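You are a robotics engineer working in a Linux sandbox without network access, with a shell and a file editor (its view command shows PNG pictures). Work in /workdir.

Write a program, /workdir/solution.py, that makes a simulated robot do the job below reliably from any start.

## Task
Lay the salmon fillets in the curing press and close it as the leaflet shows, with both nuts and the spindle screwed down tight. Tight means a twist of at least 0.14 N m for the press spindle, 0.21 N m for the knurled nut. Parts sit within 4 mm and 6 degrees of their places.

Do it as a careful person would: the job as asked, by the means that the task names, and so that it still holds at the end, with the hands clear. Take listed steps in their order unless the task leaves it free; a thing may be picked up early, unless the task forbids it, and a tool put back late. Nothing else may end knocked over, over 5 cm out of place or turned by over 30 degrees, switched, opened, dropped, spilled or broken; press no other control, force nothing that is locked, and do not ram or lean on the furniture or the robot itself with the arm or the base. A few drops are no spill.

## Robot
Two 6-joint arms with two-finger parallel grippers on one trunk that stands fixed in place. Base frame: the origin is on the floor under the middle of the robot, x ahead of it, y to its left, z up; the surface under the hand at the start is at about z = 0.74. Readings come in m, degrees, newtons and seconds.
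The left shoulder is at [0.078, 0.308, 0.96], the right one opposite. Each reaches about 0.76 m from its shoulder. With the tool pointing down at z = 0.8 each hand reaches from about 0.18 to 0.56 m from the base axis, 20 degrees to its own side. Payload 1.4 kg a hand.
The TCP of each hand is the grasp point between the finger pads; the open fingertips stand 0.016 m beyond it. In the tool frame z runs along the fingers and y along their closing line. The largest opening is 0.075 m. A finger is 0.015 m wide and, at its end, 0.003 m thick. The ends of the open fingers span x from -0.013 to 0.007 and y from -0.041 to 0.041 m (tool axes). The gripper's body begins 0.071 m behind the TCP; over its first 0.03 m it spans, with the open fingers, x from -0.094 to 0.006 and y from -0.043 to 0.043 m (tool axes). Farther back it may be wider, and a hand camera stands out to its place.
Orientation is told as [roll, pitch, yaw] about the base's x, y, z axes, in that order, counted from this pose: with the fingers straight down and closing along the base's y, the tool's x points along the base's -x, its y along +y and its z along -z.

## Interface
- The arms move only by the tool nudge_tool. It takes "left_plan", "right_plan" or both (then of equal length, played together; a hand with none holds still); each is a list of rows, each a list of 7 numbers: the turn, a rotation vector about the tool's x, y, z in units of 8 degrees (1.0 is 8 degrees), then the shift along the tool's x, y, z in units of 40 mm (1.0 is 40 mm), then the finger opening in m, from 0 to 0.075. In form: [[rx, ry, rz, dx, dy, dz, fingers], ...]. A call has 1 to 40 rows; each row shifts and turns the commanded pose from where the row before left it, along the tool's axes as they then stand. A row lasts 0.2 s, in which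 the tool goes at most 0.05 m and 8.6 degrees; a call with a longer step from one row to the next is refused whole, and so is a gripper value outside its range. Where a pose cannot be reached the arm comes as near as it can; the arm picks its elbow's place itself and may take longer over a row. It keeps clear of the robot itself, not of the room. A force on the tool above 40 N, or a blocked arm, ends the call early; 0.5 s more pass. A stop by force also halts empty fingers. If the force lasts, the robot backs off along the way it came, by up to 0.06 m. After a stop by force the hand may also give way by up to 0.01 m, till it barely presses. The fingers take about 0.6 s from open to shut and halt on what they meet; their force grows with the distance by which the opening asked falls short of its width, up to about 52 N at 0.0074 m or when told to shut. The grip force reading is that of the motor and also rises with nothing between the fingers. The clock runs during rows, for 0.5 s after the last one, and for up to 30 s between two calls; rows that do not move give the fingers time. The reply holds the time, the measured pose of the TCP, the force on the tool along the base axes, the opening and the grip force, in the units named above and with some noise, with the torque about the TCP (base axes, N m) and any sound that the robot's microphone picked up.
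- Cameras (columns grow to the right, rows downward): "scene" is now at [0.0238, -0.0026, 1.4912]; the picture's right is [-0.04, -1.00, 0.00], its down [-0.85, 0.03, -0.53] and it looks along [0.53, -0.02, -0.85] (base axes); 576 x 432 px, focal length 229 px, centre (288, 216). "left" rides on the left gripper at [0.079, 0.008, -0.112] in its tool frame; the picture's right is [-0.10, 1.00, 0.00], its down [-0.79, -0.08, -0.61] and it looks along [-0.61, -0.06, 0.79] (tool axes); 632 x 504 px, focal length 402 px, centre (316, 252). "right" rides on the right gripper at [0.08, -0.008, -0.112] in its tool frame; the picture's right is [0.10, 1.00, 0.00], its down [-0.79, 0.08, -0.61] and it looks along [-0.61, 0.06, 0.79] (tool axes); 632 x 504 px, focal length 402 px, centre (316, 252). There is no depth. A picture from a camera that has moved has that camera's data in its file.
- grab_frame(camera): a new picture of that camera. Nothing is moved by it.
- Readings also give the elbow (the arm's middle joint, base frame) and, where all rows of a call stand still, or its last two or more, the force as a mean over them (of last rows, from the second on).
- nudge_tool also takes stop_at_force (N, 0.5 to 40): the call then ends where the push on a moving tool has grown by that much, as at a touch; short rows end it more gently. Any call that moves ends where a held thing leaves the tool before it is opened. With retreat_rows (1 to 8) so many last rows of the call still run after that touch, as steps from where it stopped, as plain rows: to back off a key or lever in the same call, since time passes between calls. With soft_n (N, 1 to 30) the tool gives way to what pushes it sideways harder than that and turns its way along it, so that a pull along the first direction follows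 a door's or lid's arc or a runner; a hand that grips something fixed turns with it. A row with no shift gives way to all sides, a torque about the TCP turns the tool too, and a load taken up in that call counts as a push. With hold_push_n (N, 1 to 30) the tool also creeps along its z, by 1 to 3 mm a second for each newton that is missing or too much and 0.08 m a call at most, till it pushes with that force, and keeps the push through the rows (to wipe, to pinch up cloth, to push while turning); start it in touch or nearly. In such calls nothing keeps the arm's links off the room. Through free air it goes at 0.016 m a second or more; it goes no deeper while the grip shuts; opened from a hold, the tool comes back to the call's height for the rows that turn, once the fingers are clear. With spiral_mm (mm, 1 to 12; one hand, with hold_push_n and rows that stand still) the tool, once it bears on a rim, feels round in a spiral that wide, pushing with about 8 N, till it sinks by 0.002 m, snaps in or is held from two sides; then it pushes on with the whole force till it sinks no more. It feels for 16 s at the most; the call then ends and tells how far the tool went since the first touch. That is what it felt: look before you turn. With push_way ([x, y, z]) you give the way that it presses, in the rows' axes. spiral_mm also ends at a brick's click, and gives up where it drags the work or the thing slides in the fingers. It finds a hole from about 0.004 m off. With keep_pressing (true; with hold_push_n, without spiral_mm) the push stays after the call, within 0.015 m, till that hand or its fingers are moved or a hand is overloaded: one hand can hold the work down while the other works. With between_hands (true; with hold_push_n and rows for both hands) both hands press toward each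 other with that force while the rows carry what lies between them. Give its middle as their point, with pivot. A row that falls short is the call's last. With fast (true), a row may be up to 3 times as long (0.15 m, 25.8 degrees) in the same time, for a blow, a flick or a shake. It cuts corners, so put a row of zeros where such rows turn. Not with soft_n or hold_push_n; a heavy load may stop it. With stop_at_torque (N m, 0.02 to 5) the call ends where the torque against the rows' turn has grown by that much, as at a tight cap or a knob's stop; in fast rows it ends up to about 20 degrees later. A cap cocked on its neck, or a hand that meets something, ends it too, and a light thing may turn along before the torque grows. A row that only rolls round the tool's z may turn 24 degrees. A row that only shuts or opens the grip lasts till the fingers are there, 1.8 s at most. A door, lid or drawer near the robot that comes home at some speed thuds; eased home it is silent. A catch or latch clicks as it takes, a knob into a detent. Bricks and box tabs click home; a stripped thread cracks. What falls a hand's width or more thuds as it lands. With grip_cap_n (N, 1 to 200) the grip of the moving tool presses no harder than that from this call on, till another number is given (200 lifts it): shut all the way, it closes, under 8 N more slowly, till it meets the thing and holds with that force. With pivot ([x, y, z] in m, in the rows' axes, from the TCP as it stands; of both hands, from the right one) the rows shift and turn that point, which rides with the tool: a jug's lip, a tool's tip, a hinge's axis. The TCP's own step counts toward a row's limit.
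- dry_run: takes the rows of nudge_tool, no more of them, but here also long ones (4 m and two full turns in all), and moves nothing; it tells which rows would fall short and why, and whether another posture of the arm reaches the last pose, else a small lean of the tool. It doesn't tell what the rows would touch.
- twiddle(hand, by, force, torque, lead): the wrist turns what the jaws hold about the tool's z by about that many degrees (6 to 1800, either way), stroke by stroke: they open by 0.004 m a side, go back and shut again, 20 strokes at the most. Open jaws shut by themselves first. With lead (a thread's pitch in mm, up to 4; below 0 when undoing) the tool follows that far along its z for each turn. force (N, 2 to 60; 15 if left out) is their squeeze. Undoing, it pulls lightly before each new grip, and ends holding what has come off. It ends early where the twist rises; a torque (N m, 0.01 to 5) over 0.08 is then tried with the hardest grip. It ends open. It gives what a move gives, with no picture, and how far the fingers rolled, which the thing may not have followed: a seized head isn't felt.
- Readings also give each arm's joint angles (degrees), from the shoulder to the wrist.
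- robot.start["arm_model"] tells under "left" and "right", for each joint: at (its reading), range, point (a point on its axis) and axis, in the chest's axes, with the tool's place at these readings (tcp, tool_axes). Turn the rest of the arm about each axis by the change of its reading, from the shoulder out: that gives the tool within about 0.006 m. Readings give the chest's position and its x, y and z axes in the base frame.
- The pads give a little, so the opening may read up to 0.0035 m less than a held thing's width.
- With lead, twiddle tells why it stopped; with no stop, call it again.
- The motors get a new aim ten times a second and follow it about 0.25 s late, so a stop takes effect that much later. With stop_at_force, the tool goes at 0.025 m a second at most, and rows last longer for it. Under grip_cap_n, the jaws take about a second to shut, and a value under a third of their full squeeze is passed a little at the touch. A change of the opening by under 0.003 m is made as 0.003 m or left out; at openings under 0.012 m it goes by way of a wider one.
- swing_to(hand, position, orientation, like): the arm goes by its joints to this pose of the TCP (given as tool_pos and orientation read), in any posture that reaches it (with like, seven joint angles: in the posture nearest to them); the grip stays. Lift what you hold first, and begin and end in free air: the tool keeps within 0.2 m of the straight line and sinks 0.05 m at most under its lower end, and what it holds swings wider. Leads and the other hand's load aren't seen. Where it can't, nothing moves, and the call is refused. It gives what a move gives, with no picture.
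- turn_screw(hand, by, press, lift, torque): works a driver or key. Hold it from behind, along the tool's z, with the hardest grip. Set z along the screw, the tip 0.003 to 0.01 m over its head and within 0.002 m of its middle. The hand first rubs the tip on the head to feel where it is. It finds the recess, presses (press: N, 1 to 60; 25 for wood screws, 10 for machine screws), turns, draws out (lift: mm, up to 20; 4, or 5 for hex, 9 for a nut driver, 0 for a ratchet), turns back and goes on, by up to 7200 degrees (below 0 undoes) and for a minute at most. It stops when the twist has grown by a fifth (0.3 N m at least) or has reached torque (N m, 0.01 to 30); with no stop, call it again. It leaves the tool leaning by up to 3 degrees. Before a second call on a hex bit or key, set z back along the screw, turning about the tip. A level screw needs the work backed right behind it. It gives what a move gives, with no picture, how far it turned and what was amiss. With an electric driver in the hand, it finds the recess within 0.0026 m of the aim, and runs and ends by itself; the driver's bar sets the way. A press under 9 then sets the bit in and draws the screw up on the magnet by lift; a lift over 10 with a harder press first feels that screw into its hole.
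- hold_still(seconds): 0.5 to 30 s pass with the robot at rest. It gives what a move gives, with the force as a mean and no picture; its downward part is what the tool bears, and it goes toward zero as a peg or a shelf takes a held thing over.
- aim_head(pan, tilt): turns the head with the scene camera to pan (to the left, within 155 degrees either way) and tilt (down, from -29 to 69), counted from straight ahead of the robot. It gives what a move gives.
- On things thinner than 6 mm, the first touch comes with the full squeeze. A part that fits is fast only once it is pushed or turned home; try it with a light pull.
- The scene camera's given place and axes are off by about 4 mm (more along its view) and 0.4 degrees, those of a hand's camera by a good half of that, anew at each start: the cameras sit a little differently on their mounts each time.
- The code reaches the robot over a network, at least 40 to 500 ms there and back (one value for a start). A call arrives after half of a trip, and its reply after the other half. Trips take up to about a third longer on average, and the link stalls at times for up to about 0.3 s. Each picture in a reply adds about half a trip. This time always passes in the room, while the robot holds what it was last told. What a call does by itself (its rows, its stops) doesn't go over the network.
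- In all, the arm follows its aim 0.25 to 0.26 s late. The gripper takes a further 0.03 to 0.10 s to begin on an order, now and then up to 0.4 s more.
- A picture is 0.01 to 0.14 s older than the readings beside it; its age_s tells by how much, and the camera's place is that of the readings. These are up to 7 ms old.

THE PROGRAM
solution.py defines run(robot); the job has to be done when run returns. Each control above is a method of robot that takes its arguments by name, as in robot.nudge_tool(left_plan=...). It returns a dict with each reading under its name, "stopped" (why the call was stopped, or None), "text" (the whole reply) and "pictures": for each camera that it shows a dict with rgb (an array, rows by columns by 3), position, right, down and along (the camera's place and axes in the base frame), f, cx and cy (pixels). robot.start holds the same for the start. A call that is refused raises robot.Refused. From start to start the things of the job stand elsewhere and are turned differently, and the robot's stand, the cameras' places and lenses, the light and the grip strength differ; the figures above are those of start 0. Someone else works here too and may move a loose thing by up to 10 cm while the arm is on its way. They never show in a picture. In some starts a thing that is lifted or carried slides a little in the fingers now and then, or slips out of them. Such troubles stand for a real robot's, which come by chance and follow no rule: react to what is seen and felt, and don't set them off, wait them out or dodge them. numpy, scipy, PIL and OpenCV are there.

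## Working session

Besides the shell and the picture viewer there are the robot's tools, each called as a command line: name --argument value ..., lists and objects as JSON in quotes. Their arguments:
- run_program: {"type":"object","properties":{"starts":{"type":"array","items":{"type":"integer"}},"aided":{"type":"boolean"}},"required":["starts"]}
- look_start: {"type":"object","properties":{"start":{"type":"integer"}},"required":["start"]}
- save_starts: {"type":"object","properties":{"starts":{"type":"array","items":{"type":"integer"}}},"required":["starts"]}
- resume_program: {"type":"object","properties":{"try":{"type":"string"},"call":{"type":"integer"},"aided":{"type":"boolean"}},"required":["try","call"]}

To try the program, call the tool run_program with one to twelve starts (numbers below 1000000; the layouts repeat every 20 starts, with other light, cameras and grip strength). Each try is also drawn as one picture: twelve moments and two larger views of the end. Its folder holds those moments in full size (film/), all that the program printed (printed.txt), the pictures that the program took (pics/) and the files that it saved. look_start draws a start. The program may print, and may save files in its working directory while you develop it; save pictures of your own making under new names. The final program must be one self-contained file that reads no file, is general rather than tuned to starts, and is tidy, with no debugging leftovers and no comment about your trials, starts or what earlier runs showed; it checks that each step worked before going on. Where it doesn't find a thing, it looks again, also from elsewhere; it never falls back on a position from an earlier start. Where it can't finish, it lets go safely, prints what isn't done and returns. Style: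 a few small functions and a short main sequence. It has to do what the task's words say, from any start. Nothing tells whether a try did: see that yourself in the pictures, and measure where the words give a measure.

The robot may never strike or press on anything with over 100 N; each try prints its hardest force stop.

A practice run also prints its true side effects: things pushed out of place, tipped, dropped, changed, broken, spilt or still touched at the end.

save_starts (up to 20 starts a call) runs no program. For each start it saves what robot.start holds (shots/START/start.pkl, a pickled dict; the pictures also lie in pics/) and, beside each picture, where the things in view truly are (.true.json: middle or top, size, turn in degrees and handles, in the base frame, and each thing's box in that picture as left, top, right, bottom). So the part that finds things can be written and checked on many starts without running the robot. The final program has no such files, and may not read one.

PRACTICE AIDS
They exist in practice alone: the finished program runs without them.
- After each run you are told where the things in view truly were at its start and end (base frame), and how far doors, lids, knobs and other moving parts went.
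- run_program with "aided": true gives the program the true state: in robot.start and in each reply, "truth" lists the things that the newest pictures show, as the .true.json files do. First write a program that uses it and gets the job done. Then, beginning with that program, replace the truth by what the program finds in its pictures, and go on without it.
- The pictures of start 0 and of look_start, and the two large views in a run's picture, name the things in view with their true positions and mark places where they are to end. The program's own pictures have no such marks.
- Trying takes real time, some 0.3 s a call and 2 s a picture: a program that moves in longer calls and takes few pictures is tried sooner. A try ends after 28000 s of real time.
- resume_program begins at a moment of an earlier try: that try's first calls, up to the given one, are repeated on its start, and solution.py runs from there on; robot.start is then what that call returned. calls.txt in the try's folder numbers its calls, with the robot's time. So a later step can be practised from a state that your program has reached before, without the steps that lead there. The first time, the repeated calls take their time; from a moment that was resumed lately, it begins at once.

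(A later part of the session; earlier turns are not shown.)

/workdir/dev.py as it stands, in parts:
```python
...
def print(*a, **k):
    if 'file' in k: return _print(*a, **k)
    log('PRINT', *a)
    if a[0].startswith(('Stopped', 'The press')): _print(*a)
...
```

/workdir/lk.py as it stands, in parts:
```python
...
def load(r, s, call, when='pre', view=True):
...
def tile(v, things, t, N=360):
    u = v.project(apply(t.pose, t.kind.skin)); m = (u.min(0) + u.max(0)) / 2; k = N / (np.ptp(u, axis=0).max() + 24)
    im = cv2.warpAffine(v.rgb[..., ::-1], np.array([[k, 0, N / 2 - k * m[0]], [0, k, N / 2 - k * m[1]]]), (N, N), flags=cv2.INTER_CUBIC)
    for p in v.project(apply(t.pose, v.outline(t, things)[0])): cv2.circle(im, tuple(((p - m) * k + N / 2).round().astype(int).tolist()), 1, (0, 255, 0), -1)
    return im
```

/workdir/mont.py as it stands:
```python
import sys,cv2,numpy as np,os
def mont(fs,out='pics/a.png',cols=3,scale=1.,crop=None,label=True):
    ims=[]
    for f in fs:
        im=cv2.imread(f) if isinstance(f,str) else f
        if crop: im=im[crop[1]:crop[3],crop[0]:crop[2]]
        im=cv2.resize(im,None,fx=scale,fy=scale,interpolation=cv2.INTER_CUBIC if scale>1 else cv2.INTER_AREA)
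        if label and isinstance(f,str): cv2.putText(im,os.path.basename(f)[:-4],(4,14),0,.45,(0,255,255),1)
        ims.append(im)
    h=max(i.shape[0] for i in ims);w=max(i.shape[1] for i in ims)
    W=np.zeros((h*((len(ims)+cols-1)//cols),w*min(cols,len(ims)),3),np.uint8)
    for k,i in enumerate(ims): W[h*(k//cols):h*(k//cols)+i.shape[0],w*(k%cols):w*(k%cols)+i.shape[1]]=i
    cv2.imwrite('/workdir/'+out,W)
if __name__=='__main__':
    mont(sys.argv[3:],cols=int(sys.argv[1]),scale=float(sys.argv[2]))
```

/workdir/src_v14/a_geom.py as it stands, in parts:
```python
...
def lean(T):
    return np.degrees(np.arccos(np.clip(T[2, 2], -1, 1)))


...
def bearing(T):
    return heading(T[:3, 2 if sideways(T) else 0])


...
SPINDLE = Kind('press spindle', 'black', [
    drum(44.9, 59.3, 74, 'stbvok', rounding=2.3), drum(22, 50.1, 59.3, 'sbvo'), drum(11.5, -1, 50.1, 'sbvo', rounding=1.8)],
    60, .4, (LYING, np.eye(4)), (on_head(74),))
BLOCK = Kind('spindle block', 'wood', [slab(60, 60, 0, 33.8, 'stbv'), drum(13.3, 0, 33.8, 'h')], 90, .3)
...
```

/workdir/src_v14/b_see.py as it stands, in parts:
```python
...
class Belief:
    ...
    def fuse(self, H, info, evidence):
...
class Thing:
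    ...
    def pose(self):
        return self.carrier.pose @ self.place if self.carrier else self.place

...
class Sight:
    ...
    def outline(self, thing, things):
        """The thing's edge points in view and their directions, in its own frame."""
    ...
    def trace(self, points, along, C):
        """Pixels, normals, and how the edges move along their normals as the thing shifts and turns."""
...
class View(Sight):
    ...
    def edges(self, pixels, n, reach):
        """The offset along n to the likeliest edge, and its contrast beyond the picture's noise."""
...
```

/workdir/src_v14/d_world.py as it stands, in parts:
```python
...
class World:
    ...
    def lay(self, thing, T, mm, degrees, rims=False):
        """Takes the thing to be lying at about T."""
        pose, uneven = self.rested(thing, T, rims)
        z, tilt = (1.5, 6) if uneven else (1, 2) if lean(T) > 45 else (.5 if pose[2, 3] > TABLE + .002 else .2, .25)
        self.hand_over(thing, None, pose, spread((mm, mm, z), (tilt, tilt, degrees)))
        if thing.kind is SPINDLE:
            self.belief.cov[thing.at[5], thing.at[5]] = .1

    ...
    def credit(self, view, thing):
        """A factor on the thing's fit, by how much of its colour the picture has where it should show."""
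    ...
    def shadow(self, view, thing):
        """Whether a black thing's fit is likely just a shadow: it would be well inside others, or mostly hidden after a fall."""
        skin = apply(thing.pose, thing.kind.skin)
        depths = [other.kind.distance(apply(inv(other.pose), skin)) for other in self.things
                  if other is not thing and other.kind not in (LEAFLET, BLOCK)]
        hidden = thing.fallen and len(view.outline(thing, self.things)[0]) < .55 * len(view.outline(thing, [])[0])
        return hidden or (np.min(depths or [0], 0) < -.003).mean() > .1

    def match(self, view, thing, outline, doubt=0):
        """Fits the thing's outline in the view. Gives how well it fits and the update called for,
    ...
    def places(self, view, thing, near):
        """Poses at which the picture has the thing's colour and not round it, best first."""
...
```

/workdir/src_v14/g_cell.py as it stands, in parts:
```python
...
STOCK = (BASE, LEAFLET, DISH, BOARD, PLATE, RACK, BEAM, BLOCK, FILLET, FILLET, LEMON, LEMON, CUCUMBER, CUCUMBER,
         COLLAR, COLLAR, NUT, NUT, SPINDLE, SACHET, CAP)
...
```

View /workdir/pics/a.png

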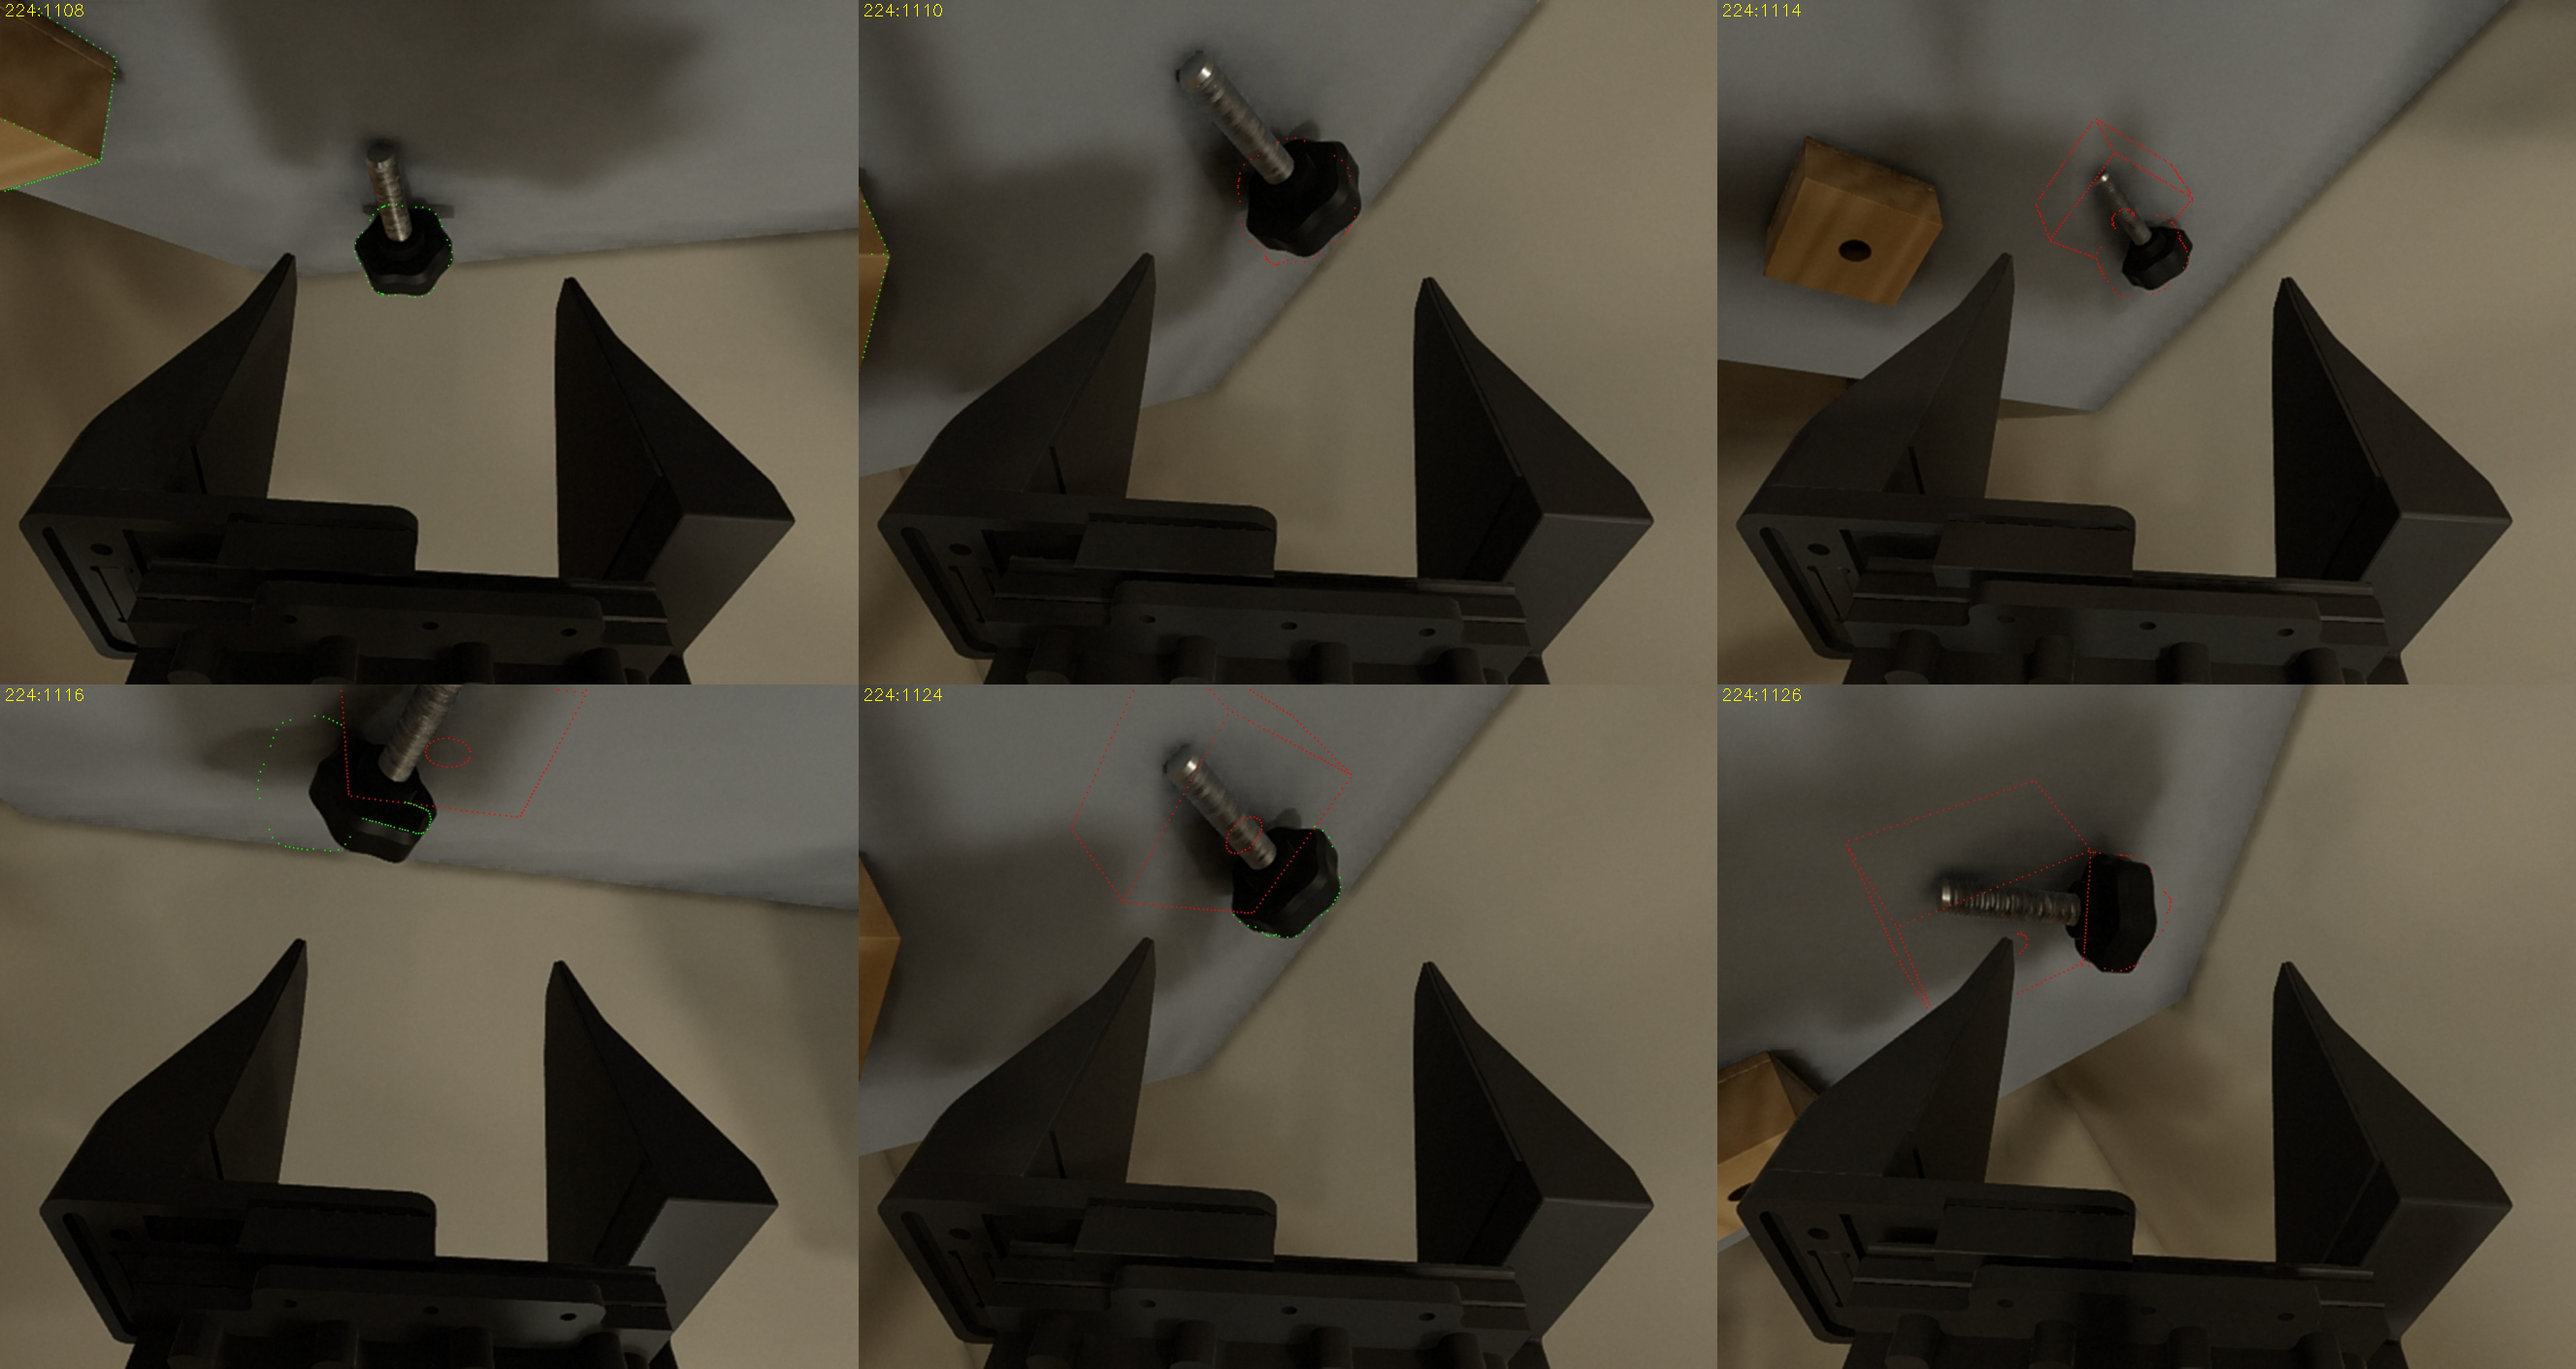

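```bash
cd /workdir && cat lk.py u7.py; sed -n '/^class Kind/,$p' src/a_geom.py
```

```text
"""loads a recorded look into a cell of the current source"""
from lib import *
class _R:
    def __init__(s): s.start = pickle.load(open('/workdir/shots/0/start.pkl', 'rb'))
_CELL = Cell(_R()); _C = {}
def picfile(run, call):
    if run not in _C:
        calls = [int(l.split()[0]) for l in open(run + '/calls_full.txt') if l[0].isdigit() and l.split()[1] == 'grab_frame']
        fs = sorted(glob.glob(run + '/pics/*.png'), key=lambda f: int(os.path.basename(f).split('_')[0]))
        _C[run] = dict(zip(calls[::-1], fs[::-1]))
    return _C[run][call]
def rundir(r, s): return f'/workdir/runs/{r:03d}_start{s}'
def looks(r, s): return sorted(int(os.path.basename(f)[:4]) for f in glob.glob(rundir(r, s) + '/rec/*.pkl'))
def recd(r, s, call): return pickle.load(open(f'{rundir(r, s)}/rec/{call:04d}.pkl', 'rb'))
def load(r, s, call, when='pre', view=True):
    R = recd(r, s, call); st = R[when]; cell = _CELL; w = cell.world
    w.belief.cov = R['pre']['cov'].astype(float); cell.head.error, cell.head.told, cell.head.white = st['head']; w.rim = st['rim']
    for a, d in zip(cell.arms, st['arms']):
        a.__dict__.update(d); a.error = a.error.copy(); a.load = None if d['load'] is None else cell.stock[d['load']]
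        if r <= 33:
            e = a.error; L = a.links(a.q); old = shift(*e[10:13]) @ a.stance() @ a.links(a.q + np.degrees(e[:6] + np.r_[0, e[6:10] * a.weight(L, a.axes(L)), 0]))[6] @ twist(e[16:])
            e[16:] = 0; e[16:] = untwist(inv(a.tool) @ old)
    car = {None: None, 'left': cell.arms[0], 'right': cell.arms[1], 'base': cell.base}
    for t, (p, c, _) in zip(cell.stock, st['things']): t.place, t.carrier = p.copy(), car[c]
    w.things = [t for t, x in zip(cell.stock, st['things']) if x[2]]
    arm = car[R['arm']]
    if not view: return cell, arm, None, R
    if os.path.isdir(rundir(r, s) + '/pics'):
        f = picfile(rundir(r, s), call)
        v = View(dict({k: np.array(v) if isinstance(v, list) else v for k, v in json.load(open(f[:-3] + 'json')).items()}, rgb=cv2.imread(f)[..., ::-1].copy()), arm)
    else:
        im = cv2.imread(f'{rundir(r, s)}/d{call:04d}.jpg'); d = im.astype(int) - cv2.medianBlur(im, 7); b, g, rr = d.transpose(2, 0, 1)
        m = ((g - (b + rr) / 2 > 18) | (rr - (b + g) / 2 > 18)).astype(np.uint8)
        im = cv2.inpaint(im, cv2.dilate(m, np.ones((3, 3))), 2, cv2.INPAINT_TELEA)
        im = cv2.resize(im, None, fx=.5, fy=.5, interpolation=cv2.INTER_CUBIC); T = arm.links(R['post']['arms'][cell.arms.index(arm)]['q'])[6] @ MOUNTS[arm.name]
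        p = dict(pickle.load(open(f'/workdir/shots/{s % 20}/start.pkl', 'rb'))['pictures'][arm.name], rgb=im[..., ::-1].copy(), position=T[:3, 3], right=T[:3, 0], down=T[:3, 1], along=T[:3, 2])
        v = View(p, arm)
    arm.mask_hand(v); arm.other.mask_hand(v)
    return cell, arm, v, R
def crop(v, things, t, S=4, pad=25, dots=True):
    im = overlay(v, things, S, only=[t]) if dots else cv2.resize(v.rgb[..., ::-1], None, fx=S, fy=S, interpolation=cv2.INTER_CUBIC)
    u = v.project(apply(t.pose, t.kind.skin)); a = np.clip(u.min(0) - pad, 0, [632, 504]).astype(int) * S; b = np.clip(u.max(0) + pad, 0, [632, 504]).astype(int) * S
    return im[a[1]:b[1], a[0]:b[0]]
def tile(v, things, t, N=360):
    u = v.project(apply(t.pose, t.kind.skin)); m = (u.min(0) + u.max(0)) / 2; k = N / (np.ptp(u, axis=0).max() + 24)
    im = cv2.warpAffine(v.rgb[..., ::-1], np.array([[k, 0, N / 2 - k * m[0]], [0, k, N / 2 - k * m[1]]]), (N, N), flags=cv2.INTER_CUBIC)
    for p in v.project(apply(t.pose, v.outline(t, things)[0])): cv2.circle(im, tuple(((p - m) * k + N / 2).round().astype(int).tolist()), 1, (0, 255, 0), -1)
    return im
from lk import *
for s,c in ((208,175),(208,178),(208,189),(210,220),(210,264),(210,210),(203,196)):
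    cell,arm,v,R=load(44,s,c); w=cell.world
    t=min(w.of(FILLET),key=lambda t:norm((t.pose-arm.tool)[:3,3]))
    p=apply(t.pose,t.kind.core); p=p[v.visible(p,[o for o in w.things if o is not t])]
    print(s,c,len(p),{n:round(float(v.sample(w.tint(v,n),v.project(p)).mean()),3) for n in ('salmon','red','black')},np.median(v.sample(v.rgb,v.project(p)),0), round(w.match(v,t,v.outline(t,w.things))[0],2), 'whole', round(float(np.median(w.tint(v,'salmon red'))),4), round(float(np.percentile(w.tint(v,'salmon red'),85)),4))
class Kind:
    """A sort of part: its colour, its model and how rough that is (mm), the turn after which it looks the
    same (0 if round), the ways in which it is laid on the table, and those in which a fall may leave it."""

    def __init__(self, name, colour, pieces, period=180, rough=.15, rests=(np.eye(4),), tumbles=()):
        self.name, self.colour, self.period, self.rough = name, colour, period, rough
        self.rests, self.tumbles = rests, tumbles
        self.body, self.bears = pieces[0].size, pieces[0].size[2] > .04
        self.edges = np.array([row for piece in pieces for row in edges_of(*piece)])
        self.solids = np.array([piece.size for piece in pieces if 's' in piece.marks])
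        self.faces = [faces_of(size) for size in self.solids]
        self.radius = max(norm(centre) + r for _, _, centre, r in self.faces)
        self.skin = np.vstack([skin_of(size, max(.01, self.radius / 15)) for size in self.solids])
        x, y, a, b, r, z0, z1 = self.body
        self.core = np.random.default_rng(0).permutation(
            skin_of((x, y, .9 * a, .9 * b, .9 * r, (z0 + z1) / 2, (z0 + z1) / 2), a / 4))[:80]
        self.box = (self.skin.max(0) + self.skin.min(0)) / 2, np.ptp(self.skin, axis=0) / 2

    def stances(self, fallen):
        """The poses in which it may lie at a spot."""
        step = np.clip(.7 / self.radius, 4, 15)
        return [spin('z', turn) @ rest for rest in self.rests + self.tumbles * fallen
                for turn in np.arange(0, 360 if sideways(rest) else self.period or 1, step)
                if self is not LEAFLET or abs(wrap(turn)) < 15]

    def rest_like(self, T):
        """The way to lie that is most like the pose T."""
        rest = min(self.rests + self.tumbles, key=lambda rest: abs(lean(rest) - lean(T)))
        return rest @ spin('z', (180 - heading(T[2])) * sideways(rest))

    def distance(self, points):
        """Signed distance of points in the part's frame from the part."""
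        x, y, a, b, r, z0, z1 = self.solids.T[:, :, None]
        dx, dy = abs(points[:, 0] - x) - a + r, abs(points[:, 1] - y) - b + r
        flat = np.hypot(np.maximum(dx, 0), np.maximum(dy, 0)) + np.minimum(np.maximum(dx, dy), 0) - r
        dz = np.maximum(points[:, 2] - z1, z0 - points[:, 2])
        return (np.hypot(np.maximum(flat, 0), np.maximum(dz, 0)) + np.minimum(np.maximum(flat, dz), 0)).min(0)

    def hides(self, eye, points):
        """Which points the part hides from the eye, all in the part's frame."""
        hidden = np.zeros(len(points), bool)
        length = norm(points - eye, axis=1)
        rays = (points - eye) / length[:, None]
        for normals, offsets, centre, radius in self.faces:
            k = np.flatnonzero(norm(centre - eye) ** 2 - (rays @ (centre - eye)) ** 2 < radius ** 2)
            slope = rays[k] @ normals.T + 1e-12
            t = (offsets - .0003 - normals @ eye) / slope
            enter, leave = np.where(slope < 0, t, 0).max(1), np.where(slope > 0, t, 9).min(1)
            hidden[k] |= enter < np.minimum(leave, length[k] - .0005)
        return hidden


def on_rim(diameter, height):
    return shift(-height / 2000, 0, diameter / 2000) @ spin('y', 90)


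def on_head(height):
    return shift(z=height / 1000) @ spin('y', 180)


ENDS = (-1, 1)
STUD_X = 118
BASE = Kind('press base', 'wood', [
    slab(280, 150, 3.6, 24, 'stbv', 2.4, rounding=2.4),
    *(drum(17.9, 24, 128.2, 'stbv', s * STUD_X) for s in ENDS),
    *(drum(7.7, 128.2, 163, 'sv', s * STUD_X) for s in ENDS),
    *(drum(7.3, 24, 28, 'sbv', s * x, y=y) for s in ENDS for x, y in ((97.4, 0), (60, 64.5), (60, -64.5)))])
DISH = Kind('curing dish', 'blue', [
    slab(184, 118, 5, 35.5, 'tv', 10), slab(180, 113.2, 0, 35.6, 'h', 8.3), slab(180, 114, 0, 4, 's', 9),
    *(slab(176, 2.4, 2, 35.5, 's', y=s * 57.5) for s in ENDS),
    *(slab(2.4, 110, 2, 35.5, 's', x=s * 90.5) for s in ENDS)], rough=.6)
RACK = Kind('drain rack', 'white', [
    slab(172.2, 106.3, 0, 8.3, 'st'), *(slab(5, 79.4, 0, 8.3, 'h', x=16 * i) for i in range(-4, 5)),
    *(slab(3, 32, 8.3, 58, 'stv', x=s * 84) for s in ENDS)])
SACHET = Kind('juniper sachet', 'linen', [
    slab(70, 22.3, -.3, 18.3, 'stbvo', 7.8, rounding=7.8), slab(2.2, 23, 0, 18.5, 't')], rough=.4)
FILLET = Kind('salmon fillet', 'salmon', [
    slab(93, 47.2, 0, 26.8, 'stvo', 7.9, rounding=2.8), slab(94, 48.3, .9, 26, 'bo', 8.2, rounding=1.6)], rough=.7)
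LEMON = Kind('lemon slice', 'yellow', [drum(41.7, .3, 9.7, 'stbv')], 0, .25)
CUCUMBER = Kind('cucumber slice', 'green', [drum(40.9, .3, 9.8, 'stbv')], 0, .25)
PLATE = Kind('press plate', 'white', [slab(156, 103.8, .6, 7.4, 'stbv'), drum(27, 7.4, 25.9, 'stbv')])
CAP = Kind('thrust cap', 'steel', [drum(37.3, .2, 14.1, 'stbv'), drum(31.6, .2, 8.4, 'u')], 0,
           tumbles=(on_rim(37.3, 14), on_head(14.1)))
BEAM = Kind('press beam', 'wood', [
    slab(272, 38.1, .4, 20, 'stbv'), drum(12.5, 0, 20, 'h'), *(drum(9, 0, 20, 'h', s * STUD_X) for s in ENDS)])
COLLAR = Kind('collar', 'red', [drum(27.7, 1, 8.9, 'stbv'), drum(8.8, 0, 8.9, 'hu')], 0, .25, tumbles=(on_rim(27.7, 9),))
NUT = Kind('knurled nut', 'brass', [
    drum(29.6, 5.1, 16.1, 'stbv'), drum(17.8, 0, 5.1, 'sbv'), drum(8.1, 0, 16.1, 'h'), drum(8.8, 0, 16.1, 'u')],
    0, tumbles=(on_rim(29.6, 21), on_head(16.1)))
LYING = shift(-.06, 0, .0058) @ spin('y', 74)
SPINDLE = Kind('press spindle', 'black', [
    drum(44.9, 59.3, 74, 'stbvok', rounding=2.3), drum(22, 50.1, 59.3, 'sbvo'), drum(11.5, -1, 50.1, 'sbvo', rounding=1.8)],
    60, .4, (LYING, np.eye(4)), (on_head(74),))
BLOCK = Kind('spindle block', 'wood', [slab(60, 60, 0, 33.8, 'stbv'), drum(13.3, 0, 33.8, 'h')], 90, .3)
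BOARD = Kind('cutting board', 'blue salmon yellow green', [slab(260, 125, 0, 8, 'st', 3)], rough=1.2)
LEAFLET = Kind('leaflet', 'white', [slab(297, 420, -4, 0, 'st', x=148.5)], 360, 6, (shift(z=.004) @ spin('y', -60),))
# Soft parts are squeezed no harder than this (N). Fitted parts go on or into another with little play, laid ones lie free.
SOFT = {FILLET: 5, LEMON: 1.5, CUCUMBER: 2, SACHET: 4}
FITTED, LAID = (CAP, BEAM, COLLAR, NUT, SPINDLE), (RACK, PLATE, *SOFT)
```

```bash
cd /workdir && cat src/b_see.py
```

```text
# ---------------------------------------------------------------- what is believed, and how surely

class Belief:
    """The joint covariance of everything that is estimated. Each node corrects itself by a slice of the state."""

    def __init__(self):
        self.nodes, self.cov = [], np.zeros((0, 0))

    def add(self, node, sigma):
        node.at = np.arange(len(sigma)) + len(self.cov)
        self.cov = np.pad(self.cov, (0, len(sigma)))
        self.nodes.append(node)
        self.loosen(node.at, sigma)

    def loosen(self, at, sigma, keep=0.):
        """Keeps only a share of what is known about these states."""
        self.cov[at] *= keep
        self.cov[:, at] *= keep
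        self.cov[at, at] += (1 - keep ** 2) * np.square(sigma)

    def reset(self, node, sigma, axes=np.eye(3)):
        """Forgets what was known of a pose; its doubt is now sigma along these axes."""
        self.loosen(node.at, np.zeros(6))
        A = adjoint(frame(axes))
        self.cov[np.ix_(node.at, node.at)] = A @ np.diag(sigma ** 2) @ A.T

    def widen(self, node, sigma):
        self.cov[node.at, node.at] += sigma ** 2

    def fuse(self, H, info, evidence):
        gain = self.cov @ H.T @ inv(np.eye(6) + info @ H @ self.cov @ H.T)
        step = gain @ evidence
        for node in self.nodes:
            node.correct(step[node.at])
        self.cov -= gain @ info @ H @ self.cov
        self.cov = (self.cov + self.cov.T) / 2


class Thing:
    """A part. Its place counts from its carrier: the hand that holds it, or the base once it is in the press.
    To get at it, the fingers may brush light parts aside by its brush."""

    def __init__(self, kind, place=shift(z=-1), carrier=None):
        self.kind, self.place, self.carrier = kind, place, carrier
        self.fallen, self.catches, self.brush = False, [], 0

    @property
    def held(self):
        return isinstance(self.carrier, Chain)

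    @property
    def pose(self):
        return self.carrier.pose @ self.place if self.carrier else self.place

    def sensitivity(self):
        return adjoint(self.pose)

    def correct(self, step):
        self.place = self.place @ twist(step)


class Head:
    """The scene camera."""
    SIGMA = spread((4, 4, 7), .4)

    def __init__(self, belief):
        self.name, self.error, self.told, self.white = 'scene', np.zeros(6), np.eye(4), None
        belief.add(self, self.SIGMA)

    @property
    def camera(self):
        return self.told @ twist(self.error)

    def take_place(self, told):
        self.told = told

    def sensitivity(self):
        return adjoint(self.camera)

    def correct(self, step):
        self.error += step


# ---------------------------------------------------------------- pictures

# The share of an outline that lies on edges, the error of its pose, and what the picture tells of that error.
Fit = collections.namedtuple('Fit', 'share error info evidence')


def crowd(pixels):
    """How closely points lie together in a picture."""
    return np.exp(-(KDTree(pixels).query(pixels, 8)[0] / 5) ** 2).sum()


class Sight:
    """What the camera of an arm or of the head has in view."""

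    def __init__(self, picture, owner):
        self.owner, self.f, self.centre = owner, picture['f'], np.array([picture['cx'], picture['cy']]) - .5
        self.free = np.pad(np.ones(np.array(picture['rgb'].shape[:2]) - 6, np.uint8), 3)

    def pixels(self, points):
        """Where points in the camera's frame show."""
        return points[..., :2] / np.maximum(points[..., 2:], .01) * self.f + self.centre

    def project(self, points):
        """Where points of the room show."""
        return self.pixels(apply(inv(self.owner.camera), points))

    def sample(self, image, pixels):
        x, y = (np.clip(np.round(pixels[..., i]).astype(int), 0, image.shape[1 - i] - 1) for i in (0, 1))
        return image[y, x]

    def cover(self, points):
        """Masks a convex body, given in the camera's frame."""
        hull = cv2.convexHull(np.round(self.pixels(points)).astype(np.int32))
        cv2.fillConvexPoly(self.free, hull, 0)
        cv2.polylines(self.free, [hull], True, 0, 6)

    def visible(self, points, things):
        """Which points of the room are in plain view."""
        camera = self.owner.camera
        local = apply(inv(camera), points)
        k = np.flatnonzero((local[:, 2] > .03) & (self.sample(self.free, self.pixels(local)) > 0))
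        for thing in things:
            if len(k):
                back = inv(thing.pose)
                k = k[~thing.kind.hides(apply(back, camera[:3, 3]), apply(back, points[k]))]
        return k

    def outline(self, thing, things):
        """The thing's edge points in view and their directions, in its own frame."""
        pose, rows = thing.pose, thing.kind.edges
        C = inv(self.owner.camera) @ pose
        points, along, n1, n2 = (rows[:, i:i + 3] for i in (0, 3, 6, 9))
        rays = inv(C)[:3, 3] - points
        first, second = (rays * n1).sum(1) > 0, (rays * n2).sum(1) > 0
        out = np.where((first == second)[:, None], n1 + n2, np.cross(along, rays))
        out *= (np.sign((out * (n1 + n2)).sum(1)) / (norm(out, axis=1) + 1e-9))[:, None]
        points = points + out * rows[:, 13:]
        k = np.flatnonzero(np.where(rows[:, 12] > 0, first != second, first | second))
        cells = np.round(self.pixels(apply(C, points[k])) / 2.5).astype(int) @ [1, 9999]
        k = k[np.unique(cells, return_index=True)[1]]
        if thing.kind is SPINDLE:
            k = k[~thing.kind.hides(inv(C)[:3, 3], (points + .0042 * out - rays)[k])]
        k = k[self.visible(apply(pose, points[k]), [t for t in things if t is not thing or not rows[0, 12]])]
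        return points[k], along[k]

    def trace(self, points, along, C):
        """Pixels, normals, and how the edges move along their normals as the thing shifts and turns."""
        local = apply(C, points)
        pixels = self.pixels(local)
        tangent = self.pixels(local + 1e-4 * along @ C[:3, :3].T) - pixels
        n = tangent[:, ::-1] * [1, -1] / (norm(tangent, axis=1, keepdims=True) + 1e-9)
        g = self.f / local[:, 2:] * np.c_[n, -(n * local[:, :2]).sum(1) / local[:, 2]] @ C[:3, :3]
        return pixels, n, np.c_[g, np.cross(points, g)]

    def promise(self, thing, things):
        """What a picture from here would tell of the thing's pose."""
        points, along = self.outline(thing, things)
        J = self.trace(points, along, inv(self.owner.camera) @ thing.pose)[2]
        return J.T @ J * self.trust(thing, len(points))

    def trust(self, thing, count):
        """The weight of an outline point. Neighbours err alike, so many of them tell no more than a dozen."""
        blur = thing.kind.rough / 1000 * self.f / norm(thing.pose[:3, 3] - self.owner.camera[:3, 3])
        return 12 / max(count, 40) / (.1 + blur ** 2)


class View(Sight):
    """A picture."""

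    def __init__(self, picture, owner):
        super().__init__(picture, owner)
        self.rgb, self.tints = picture['rgb'], None
        U, _, V = np.linalg.svd(np.c_[picture['right'], picture['down'], picture['along']])
        owner.take_place(frame(U @ V, picture['position']))
        smooth = cv2.GaussianBlur(self.rgb.astype(np.float32) + 25, (0, 0), .8)
        grey = smooth.mean(2, keepdims=True)
        self.image = grey + 2 * (smooth - grey)
        gx, gy = (cv2.Sobel(self.image, cv2.CV_32F, *o, scale=.125) / grey for o in ((1, 0), (0, 1)))
        xx, xy, yy = (gx * gx).mean(2), (gx * gy).mean(2), (gy * gy).mean(2)
        size = np.sqrt(xx + yy) + 1e-6
        self.noise = 1.3 * np.percentile(size * grey[..., 0], 40)
        self.grain = np.dstack([xx - yy, 2 * xy]) / (size * (size + .03))[..., None]

    def blank(self, image, things):
        """The image with the hand and these things wiped out."""
        image = image * self.free
        for thing in things:
            local = apply(inv(self.owner.camera) @ thing.pose, skin_of(thing.kind.body, .02))
            if (local[:, 2] > .03).any():
                cv2.fillConvexPoly(image, cv2.convexHull(self.pixels(local[local[:, 2] > .03]).round().astype(np.int32)), 0)
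        return image

    def edges(self, pixels, n, reach):
        """The offset along n to the likeliest edge, and its contrast beyond the picture's noise."""
        d = np.arange(-reach - 1, reach + 1.01, .5)
        line = pixels[:, None] + n[:, None] * d[:, None]
        profile = sum(cv2.remap(self.image, (line + o * n[:, None, ::-1] * [1, -1]).astype(np.float32), None,
                                cv2.INTER_LINEAR, borderMode=cv2.BORDER_REPLICATE) for o in (-1, 0, 1))
        slope = np.sqrt(((profile[:, 2:] - profile[:, :-2]) ** 2).mean(2))
        peak = (slope[:, 1:-1] >= slope[:, 2:]) & (slope[:, 1:-1] > slope[:, :-2])
        contrast = peak * np.maximum(slope[:, 1:-1] - 3 * self.noise, 0) / profile[:, 2:-2].mean(2)
        i, j = np.arange(len(n)), (np.sqrt(contrast) * np.exp(-(d[2:-2] / reach) ** 2)).argmax(1)
        a, b, c = slope[i, j], slope[i, j + 1], slope[i, j + 2]
        offset = d[j + 2] + .25 * (a - c) / np.minimum(a - 2 * b + c, -1e-9) * peak[i, j]
        return offset, contrast[i, j] * self.sample(self.free, pixels)

    def slide(self, points, along, C, cov, reach):
        """Tries likely poses and shifts in the picture; gives the pixels where the outline lies best on edges."""
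        grain = cv2.GaussianBlur(self.grain * self.free[..., None], (0, 0), .8 + reach / 40)
        grain = np.pad(grain, ((reach, reach), (reach, reach), (0, 0)))
        middle = self.pixels(apply(C, points)).mean(0)
        far = np.hypot(*np.ogrid[-reach:reach + 1, -reach:reach + 1]) / reach
        draws = np.random.default_rng(0).multivariate_normal(np.zeros(6), cov, min(reach, 40), check_valid='ignore')
        best = (-np.inf, None)
        for error in [np.zeros(6), *draws]:
            pixels, n, _ = self.trace(points, along, C @ twist(error))
            pixels += middle - pixels.mean(0)
            k = np.flatnonzero(self.sample(self.free, pixels))[::1 + len(n) // 150]
            score = np.zeros(far.shape)
            for (x, y), (a, b) in zip(np.round(pixels[k]).astype(int), n[k]):
                score += grain[y:y + 2 * reach + 1, x:x + 2 * reach + 1] @ np.float32([a * a - b * b, 2 * a * b])
            score = score / (len(k) + 1) - .06 * far ** 2
            if score.max() > best[0]:
                best = score.max(), pixels + np.unravel_index(score.argmax(), score.shape)[::-1] - reach
        return best[1]

    def refine(self, points, along, C, prior, error, reaches):
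        """Draws the outline onto the nearest edges. Lines of it that fall together count only once."""
        for reach in reaches:
            pixels, n, J = self.trace(points, along, C @ twist(error))
            offset, contrast = self.edges(pixels, n, reach)
            weight = np.minimum(contrast / .06, 1) ** 2 / (1 + (offset / (.4 * reach)) ** 2) ** 2
            info = J.T @ (J * weight[:, None])
            evidence = J.T @ (weight * offset) + info @ error
            error = solve(info + prior, evidence)
        alone = min(1, crowd(self.pixels(apply(C, points))) / crowd(pixels))
        return Fit(alone * np.mean(np.minimum(contrast / .03, 1) ** 2 * (abs(offset) < 1.2)), error, info, evidence)

    def fit(self, points, along, C, cov, thorough=False):
        """Fits an outline whose pose C is off by cov, from where it is and from where it slides to.
        A thorough fit also starts from four sides, as lines that run close together are easily mixed up."""
        prior, error = inv(cov), np.zeros(6)
        J = self.trace(points, along, C)[2]
        doubt = np.sqrt(((J @ cov) * J).sum(1).max())
        reaches = (8, 8, 6, 5, 4, 3, 3, 2, 2)[0 if doubt > 8 else 3 if doubt > 3 else 5:]
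        fits = [self.refine(points, along, C, prior, error, reaches)]
        if doubt > 1.2 and fits[0].share < .93:
            goal = self.slide(points, along, C, cov, int(min(3 * doubt + 2, 90)))
            for _ in range(3):
                pixels, n, J = self.trace(points, along, C @ twist(error))
                error = error + solve(J.T @ J + prior, J.T @ ((goal - pixels) * n).sum(1) - prior @ error)
            fits.append(self.refine(points, along, C, prior, error, reaches))
        if thorough and doubt > 3:
            fits += [self.refine(points, along, C, prior, side * cov[i] / cov[i, i] ** .5, reaches[-5:])
                     for i in (0, 1) for side in ENDS]
        return max(fits, key=lambda fit: fit.share - .003 * fit.error @ prior @ fit.error)
```

```bash
cd /workdir && cat lib.py | head -30; ls runs/045_start224 | grep -v '^d' ; ls runs/045_start224/pics | head; cat > u8.py <<'E'
from lk import *
r,s=int(sys.argv[1]),int(sys.argv[2])
for c in map(int,sys.argv[3:]):
    cell,arm,v,R=load(r,s,c); w=cell.world
    t=cell.stock[STOCK.index(SPINDLE)]; near=t.pose[:3,3].copy()
    print('call',c,'at',(near*1000).round(), 'bearing',round(bearing(t.pose)), R.keys())
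    for score,T in w.places(v,t,near):
        w.lay(t,T,4,5); o=v.outline(t,w.things)
        if len(o[0])<10: continue
        sh,_=w.match(v,t,o)
        if sh>.55: print((t.pose[:3,3]*1000).round(),round(bearing(t.pose)),round(lean(t.pose)),'score %.2f share %.2f n %d'%(score,sh,len(o[0])),w.shadow(v,t), round((score+1.5*sh-1)*len(o[0])**.5,1))
E
python3 u8.py 45 224 1108
```

```text
import os,sys,pickle,json,glob,time
for f in sorted(glob.glob('/workdir/src/*.py')): exec(compile(open(f).read(),f,'exec'))
np.set_printoptions(precision=3,suppress=True,linewidth=170)
from mont import mont
import base as B_
def pics(run):
    L=[e for e in pickle.load(open(f'{run}/log.pkl','rb')) if e['kind']=='pic']
    for e in L: e['cam']['rgb']=cv2.imread(f"{run}/{e['file']}")[...,::-1].copy()
    return L
def truth(L):
    out=[]
    for e in L:
        for t in (e.get('truth') or []):
            if not any(o['name']==t['name'] and np.allclose(o['centre'],t['centre'],atol=.003) for o in out): out.append(t)
    return out
def top(view,z=.748,res=.002,x=(.25,.95),y=(-.65,.65)):
    Y,X=np.meshgrid(np.arange(y[1],y[0],-res),np.arange(x[1],x[0],-res))
    u=view.pixels(apply(inv(view.owner.camera),np.dstack([X,Y,0*X+z]))).astype(np.float32)
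    return cv2.remap(view.rgb[...,::-1],u[...,0],u[...,1],cv2.INTER_CUBIC)
def overlay(view,things,S=1,col=(0,255,0),im=None,only=None):
    if im is None: im=cv2.resize(view.rgb[...,::-1],None,fx=S,fy=S,interpolation=cv2.INTER_CUBIC)
    for t in only or things:
        P,D=view.outline(t,things)
        for u in view.pixels(apply(inv(view.owner.camera)@t.pose,P)):
            x,y=np.round((u+.5)*S-.5).astype(int)
            if 0<=y<im.shape[0] and 0<=x<im.shape[1]: im[y,x]=col
    return im
STARTS=(0,1,2,5,6,9,12,13,14,17)
KINDS={k.name:k for k in list(globals().values()) if isinstance(k,Kind)}
def true_place(t):
calls.txt
calls_full.txt
film
film.png
lag.txt
log.txt
pics
printed.txt
rec
snap_1007.8.pkl
snap_1186.4.pkl
snap_1411.3.pkl
snap_142.4.pkl
snap_1485.1.pkl
snap_1555.6.pkl
snap_1640.0.pkl
snap_1918.1.pkl
snap_208.1.pkl
snap_2184.2.pkl
snap_355.4.pkl
snap_438.0.pkl
snap_518.5.pkl
snap_608.4.pkl
snap_675.0.pkl
snap_72.4.pkl
snap_756.5.pkl
snap_834.7.pkl
snap_933.7.pkl
solution.py
truth.pkl
000_left.json
000_left.png
000_right.json
000_right.png
000_scene.json
000_scene.png
002_left.json
002_left.png
006_right.json
006_right.png
call 1108 at [ 680. -267.  745.] bearing -21 dict_keys(['pre', 'post', 'arm', 'sought', 'shares', 'truth'])
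[ 768. -340.  746.] 127 74 score 0.74 share 0.57 n 39 False 3.7
[ 762. -344.  746.] 120 74 score 0.74 share 0.56 n 46 False 3.9
[ 807. -307.  746.] 169 74 score 0.71 share 0.67 n 40 False 4.6
[ 695. -267.  746.] -28 74 score 0.70 share 0.56 n 74 False 4.6
[ 805. -314.  746.] 162 74 score 0.70 share 0.77 n 37 False 5.2
[ 674. -277.  746.] -14 74 score 0.69 share 0.62 n 82 False 5.7
[ 799. -328.  746.] 148 74 score 0.69 share 0.83 n 36 False 5.6
[ 774. -335.  746.] 134 74 score 0.68 share 0.67 n 41 False 4.4
[ 795. -334.  746.] 141 74 score 0.68 share 0.75 n 38 False 4.9
[ 802. -321.  746.] 155 74 score 0.68 share 0.90 n 40 False 6.5
```

```bash
cd /workdir && cat > u9.py <<'E'
from lk import *
cell,arm,v,R=load(45,224,1108); t=cell.stock[STOCK.index(SPINDLE)]; P0=t.pose.copy(); ims=[]
print([x for x in R['truth'] if 'spindle' in x['name']])
for c in (1108,1110,1114,1116,1118,1124,1126,1130):
    cell,arm,v,R=load(45,224,c); w=cell.world
    w.things=[x for x in w.things if x.kind is not BLOCK]
    w.lay(t,P0,4,5); o=v.outline(t,w.things)
    sh,up=w.match(v,t,o); w.belief.fuse(*up)
    o=v.outline(t,w.things); sh2,up=w.match(v,t,o)
    px,n,J=v.trace(*o,inv(arm.camera)@t.pose); off,con=v.edges(px,n,2)
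    z=o[0][:,2]; ok=np.minimum(con/.03,1)**2*(abs(off)<1.2)
    print(c,len(z),'share %.2f %.2f'%(sh,sh2),'shaft',(z<.05).sum(),round(ok[z<.05].mean(),2),np.median(con[z<.05]).round(3),'hub',((z>.05)&(z<.0595)).sum(),round(ok[(z>.05)&(z<.0595)].mean(),2),'knob',(z>.0595).sum(),round(ok[z>.0595].mean(),2),'credit',round(w.credit(v,t),2), (t.pose[:3,3]*1000).round(), round(bearing(t.pose)))
    ims.append(np.clip(tile(v,w.things,t,420)*1.8,0,255).astype(np.uint8))
mont(ims,cols=4)
E
python3 u9.py 2>&1 | grep -v -i warn
```

```text
  print(c,len(z),'share %.2f %.2f'%(sh,sh2),'shaft',(z<.05).sum(),round(ok[z<.05].mean(),2),np.median(con[z<.05]).round(3),'hub',((z>.05)&(z<.0595)).sum(),round(ok[(z>.05)&(z<.0595)].mean(),2),'knob',(z>.0595).sum(),round(ok[z>.0595].mean(),2),'credit',round(w.credit(v,t),2), (t.pose[:3,3]*1000).round(), round(bearing(t.pose)))
  ret = ret.dtype.type(ret / rcount)
[{'name': 'press spindle', 'centre': [0.719, -0.285, 0.756], 'size': [0.048, 0.047, 0.075], 'yaw': 68.0, 'tilt': 74, 'foot_top_z': [0.723, 0.789]}, {'name': 'spindle block', 'centre': [0.582, -0.35, 0.757], 'size': [0.06, 0.06, 0.034], 'yaw': -90.0, 'tilt': 0, 'foot_top_z': [0.74, 0.774]}]
1108 81 share 0.75 0.85 shaft 46 0.61 0.075 hub 0 nan knob 35 1.0 credit 1.0 [ 677. -268.  745.] -21
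1110 93 share 0.73 0.83 shaft 56 0.81 0.063 hub 4 0.28 knob 33 0.79 credit 1.0 [ 682. -265.  746.] -22
1114 84 share 0.81 0.84 shaft 49 0.77 0.048 hub 4 0.64 knob 31 1.0 credit 1.0 [ 680. -266.  745.] -22
1116 70 share 0.79 0.89 shaft 26 0.64 0.064 hub 6 0.83 knob 38 0.71 credit 1.0 [ 679. -269.  745.] -21
1118 95 share 0.90 0.93 shaft 49 0.95 0.103 hub 13 0.92 knob 33 0.68 credit 1.0 [ 681. -266.  746.] -22
1124 93 share 0.68 0.81 shaft 56 0.59 0.067 hub 5 0.2 knob 32 0.97 credit 1.0 [ 679. -267.  745.] -21
1126 100 share 0.78 0.82 shaft 56 0.69 0.046 hub 11 0.91 knob 33 0.85 credit 1.0 [ 679. -268.  745.] -22
1130 69 share 0.73 0.89 shaft 28 0.81 0.084 hub 9 0.78 knob 32 0.78 credit 1.0 [ 678. -265.  745.] -21
```

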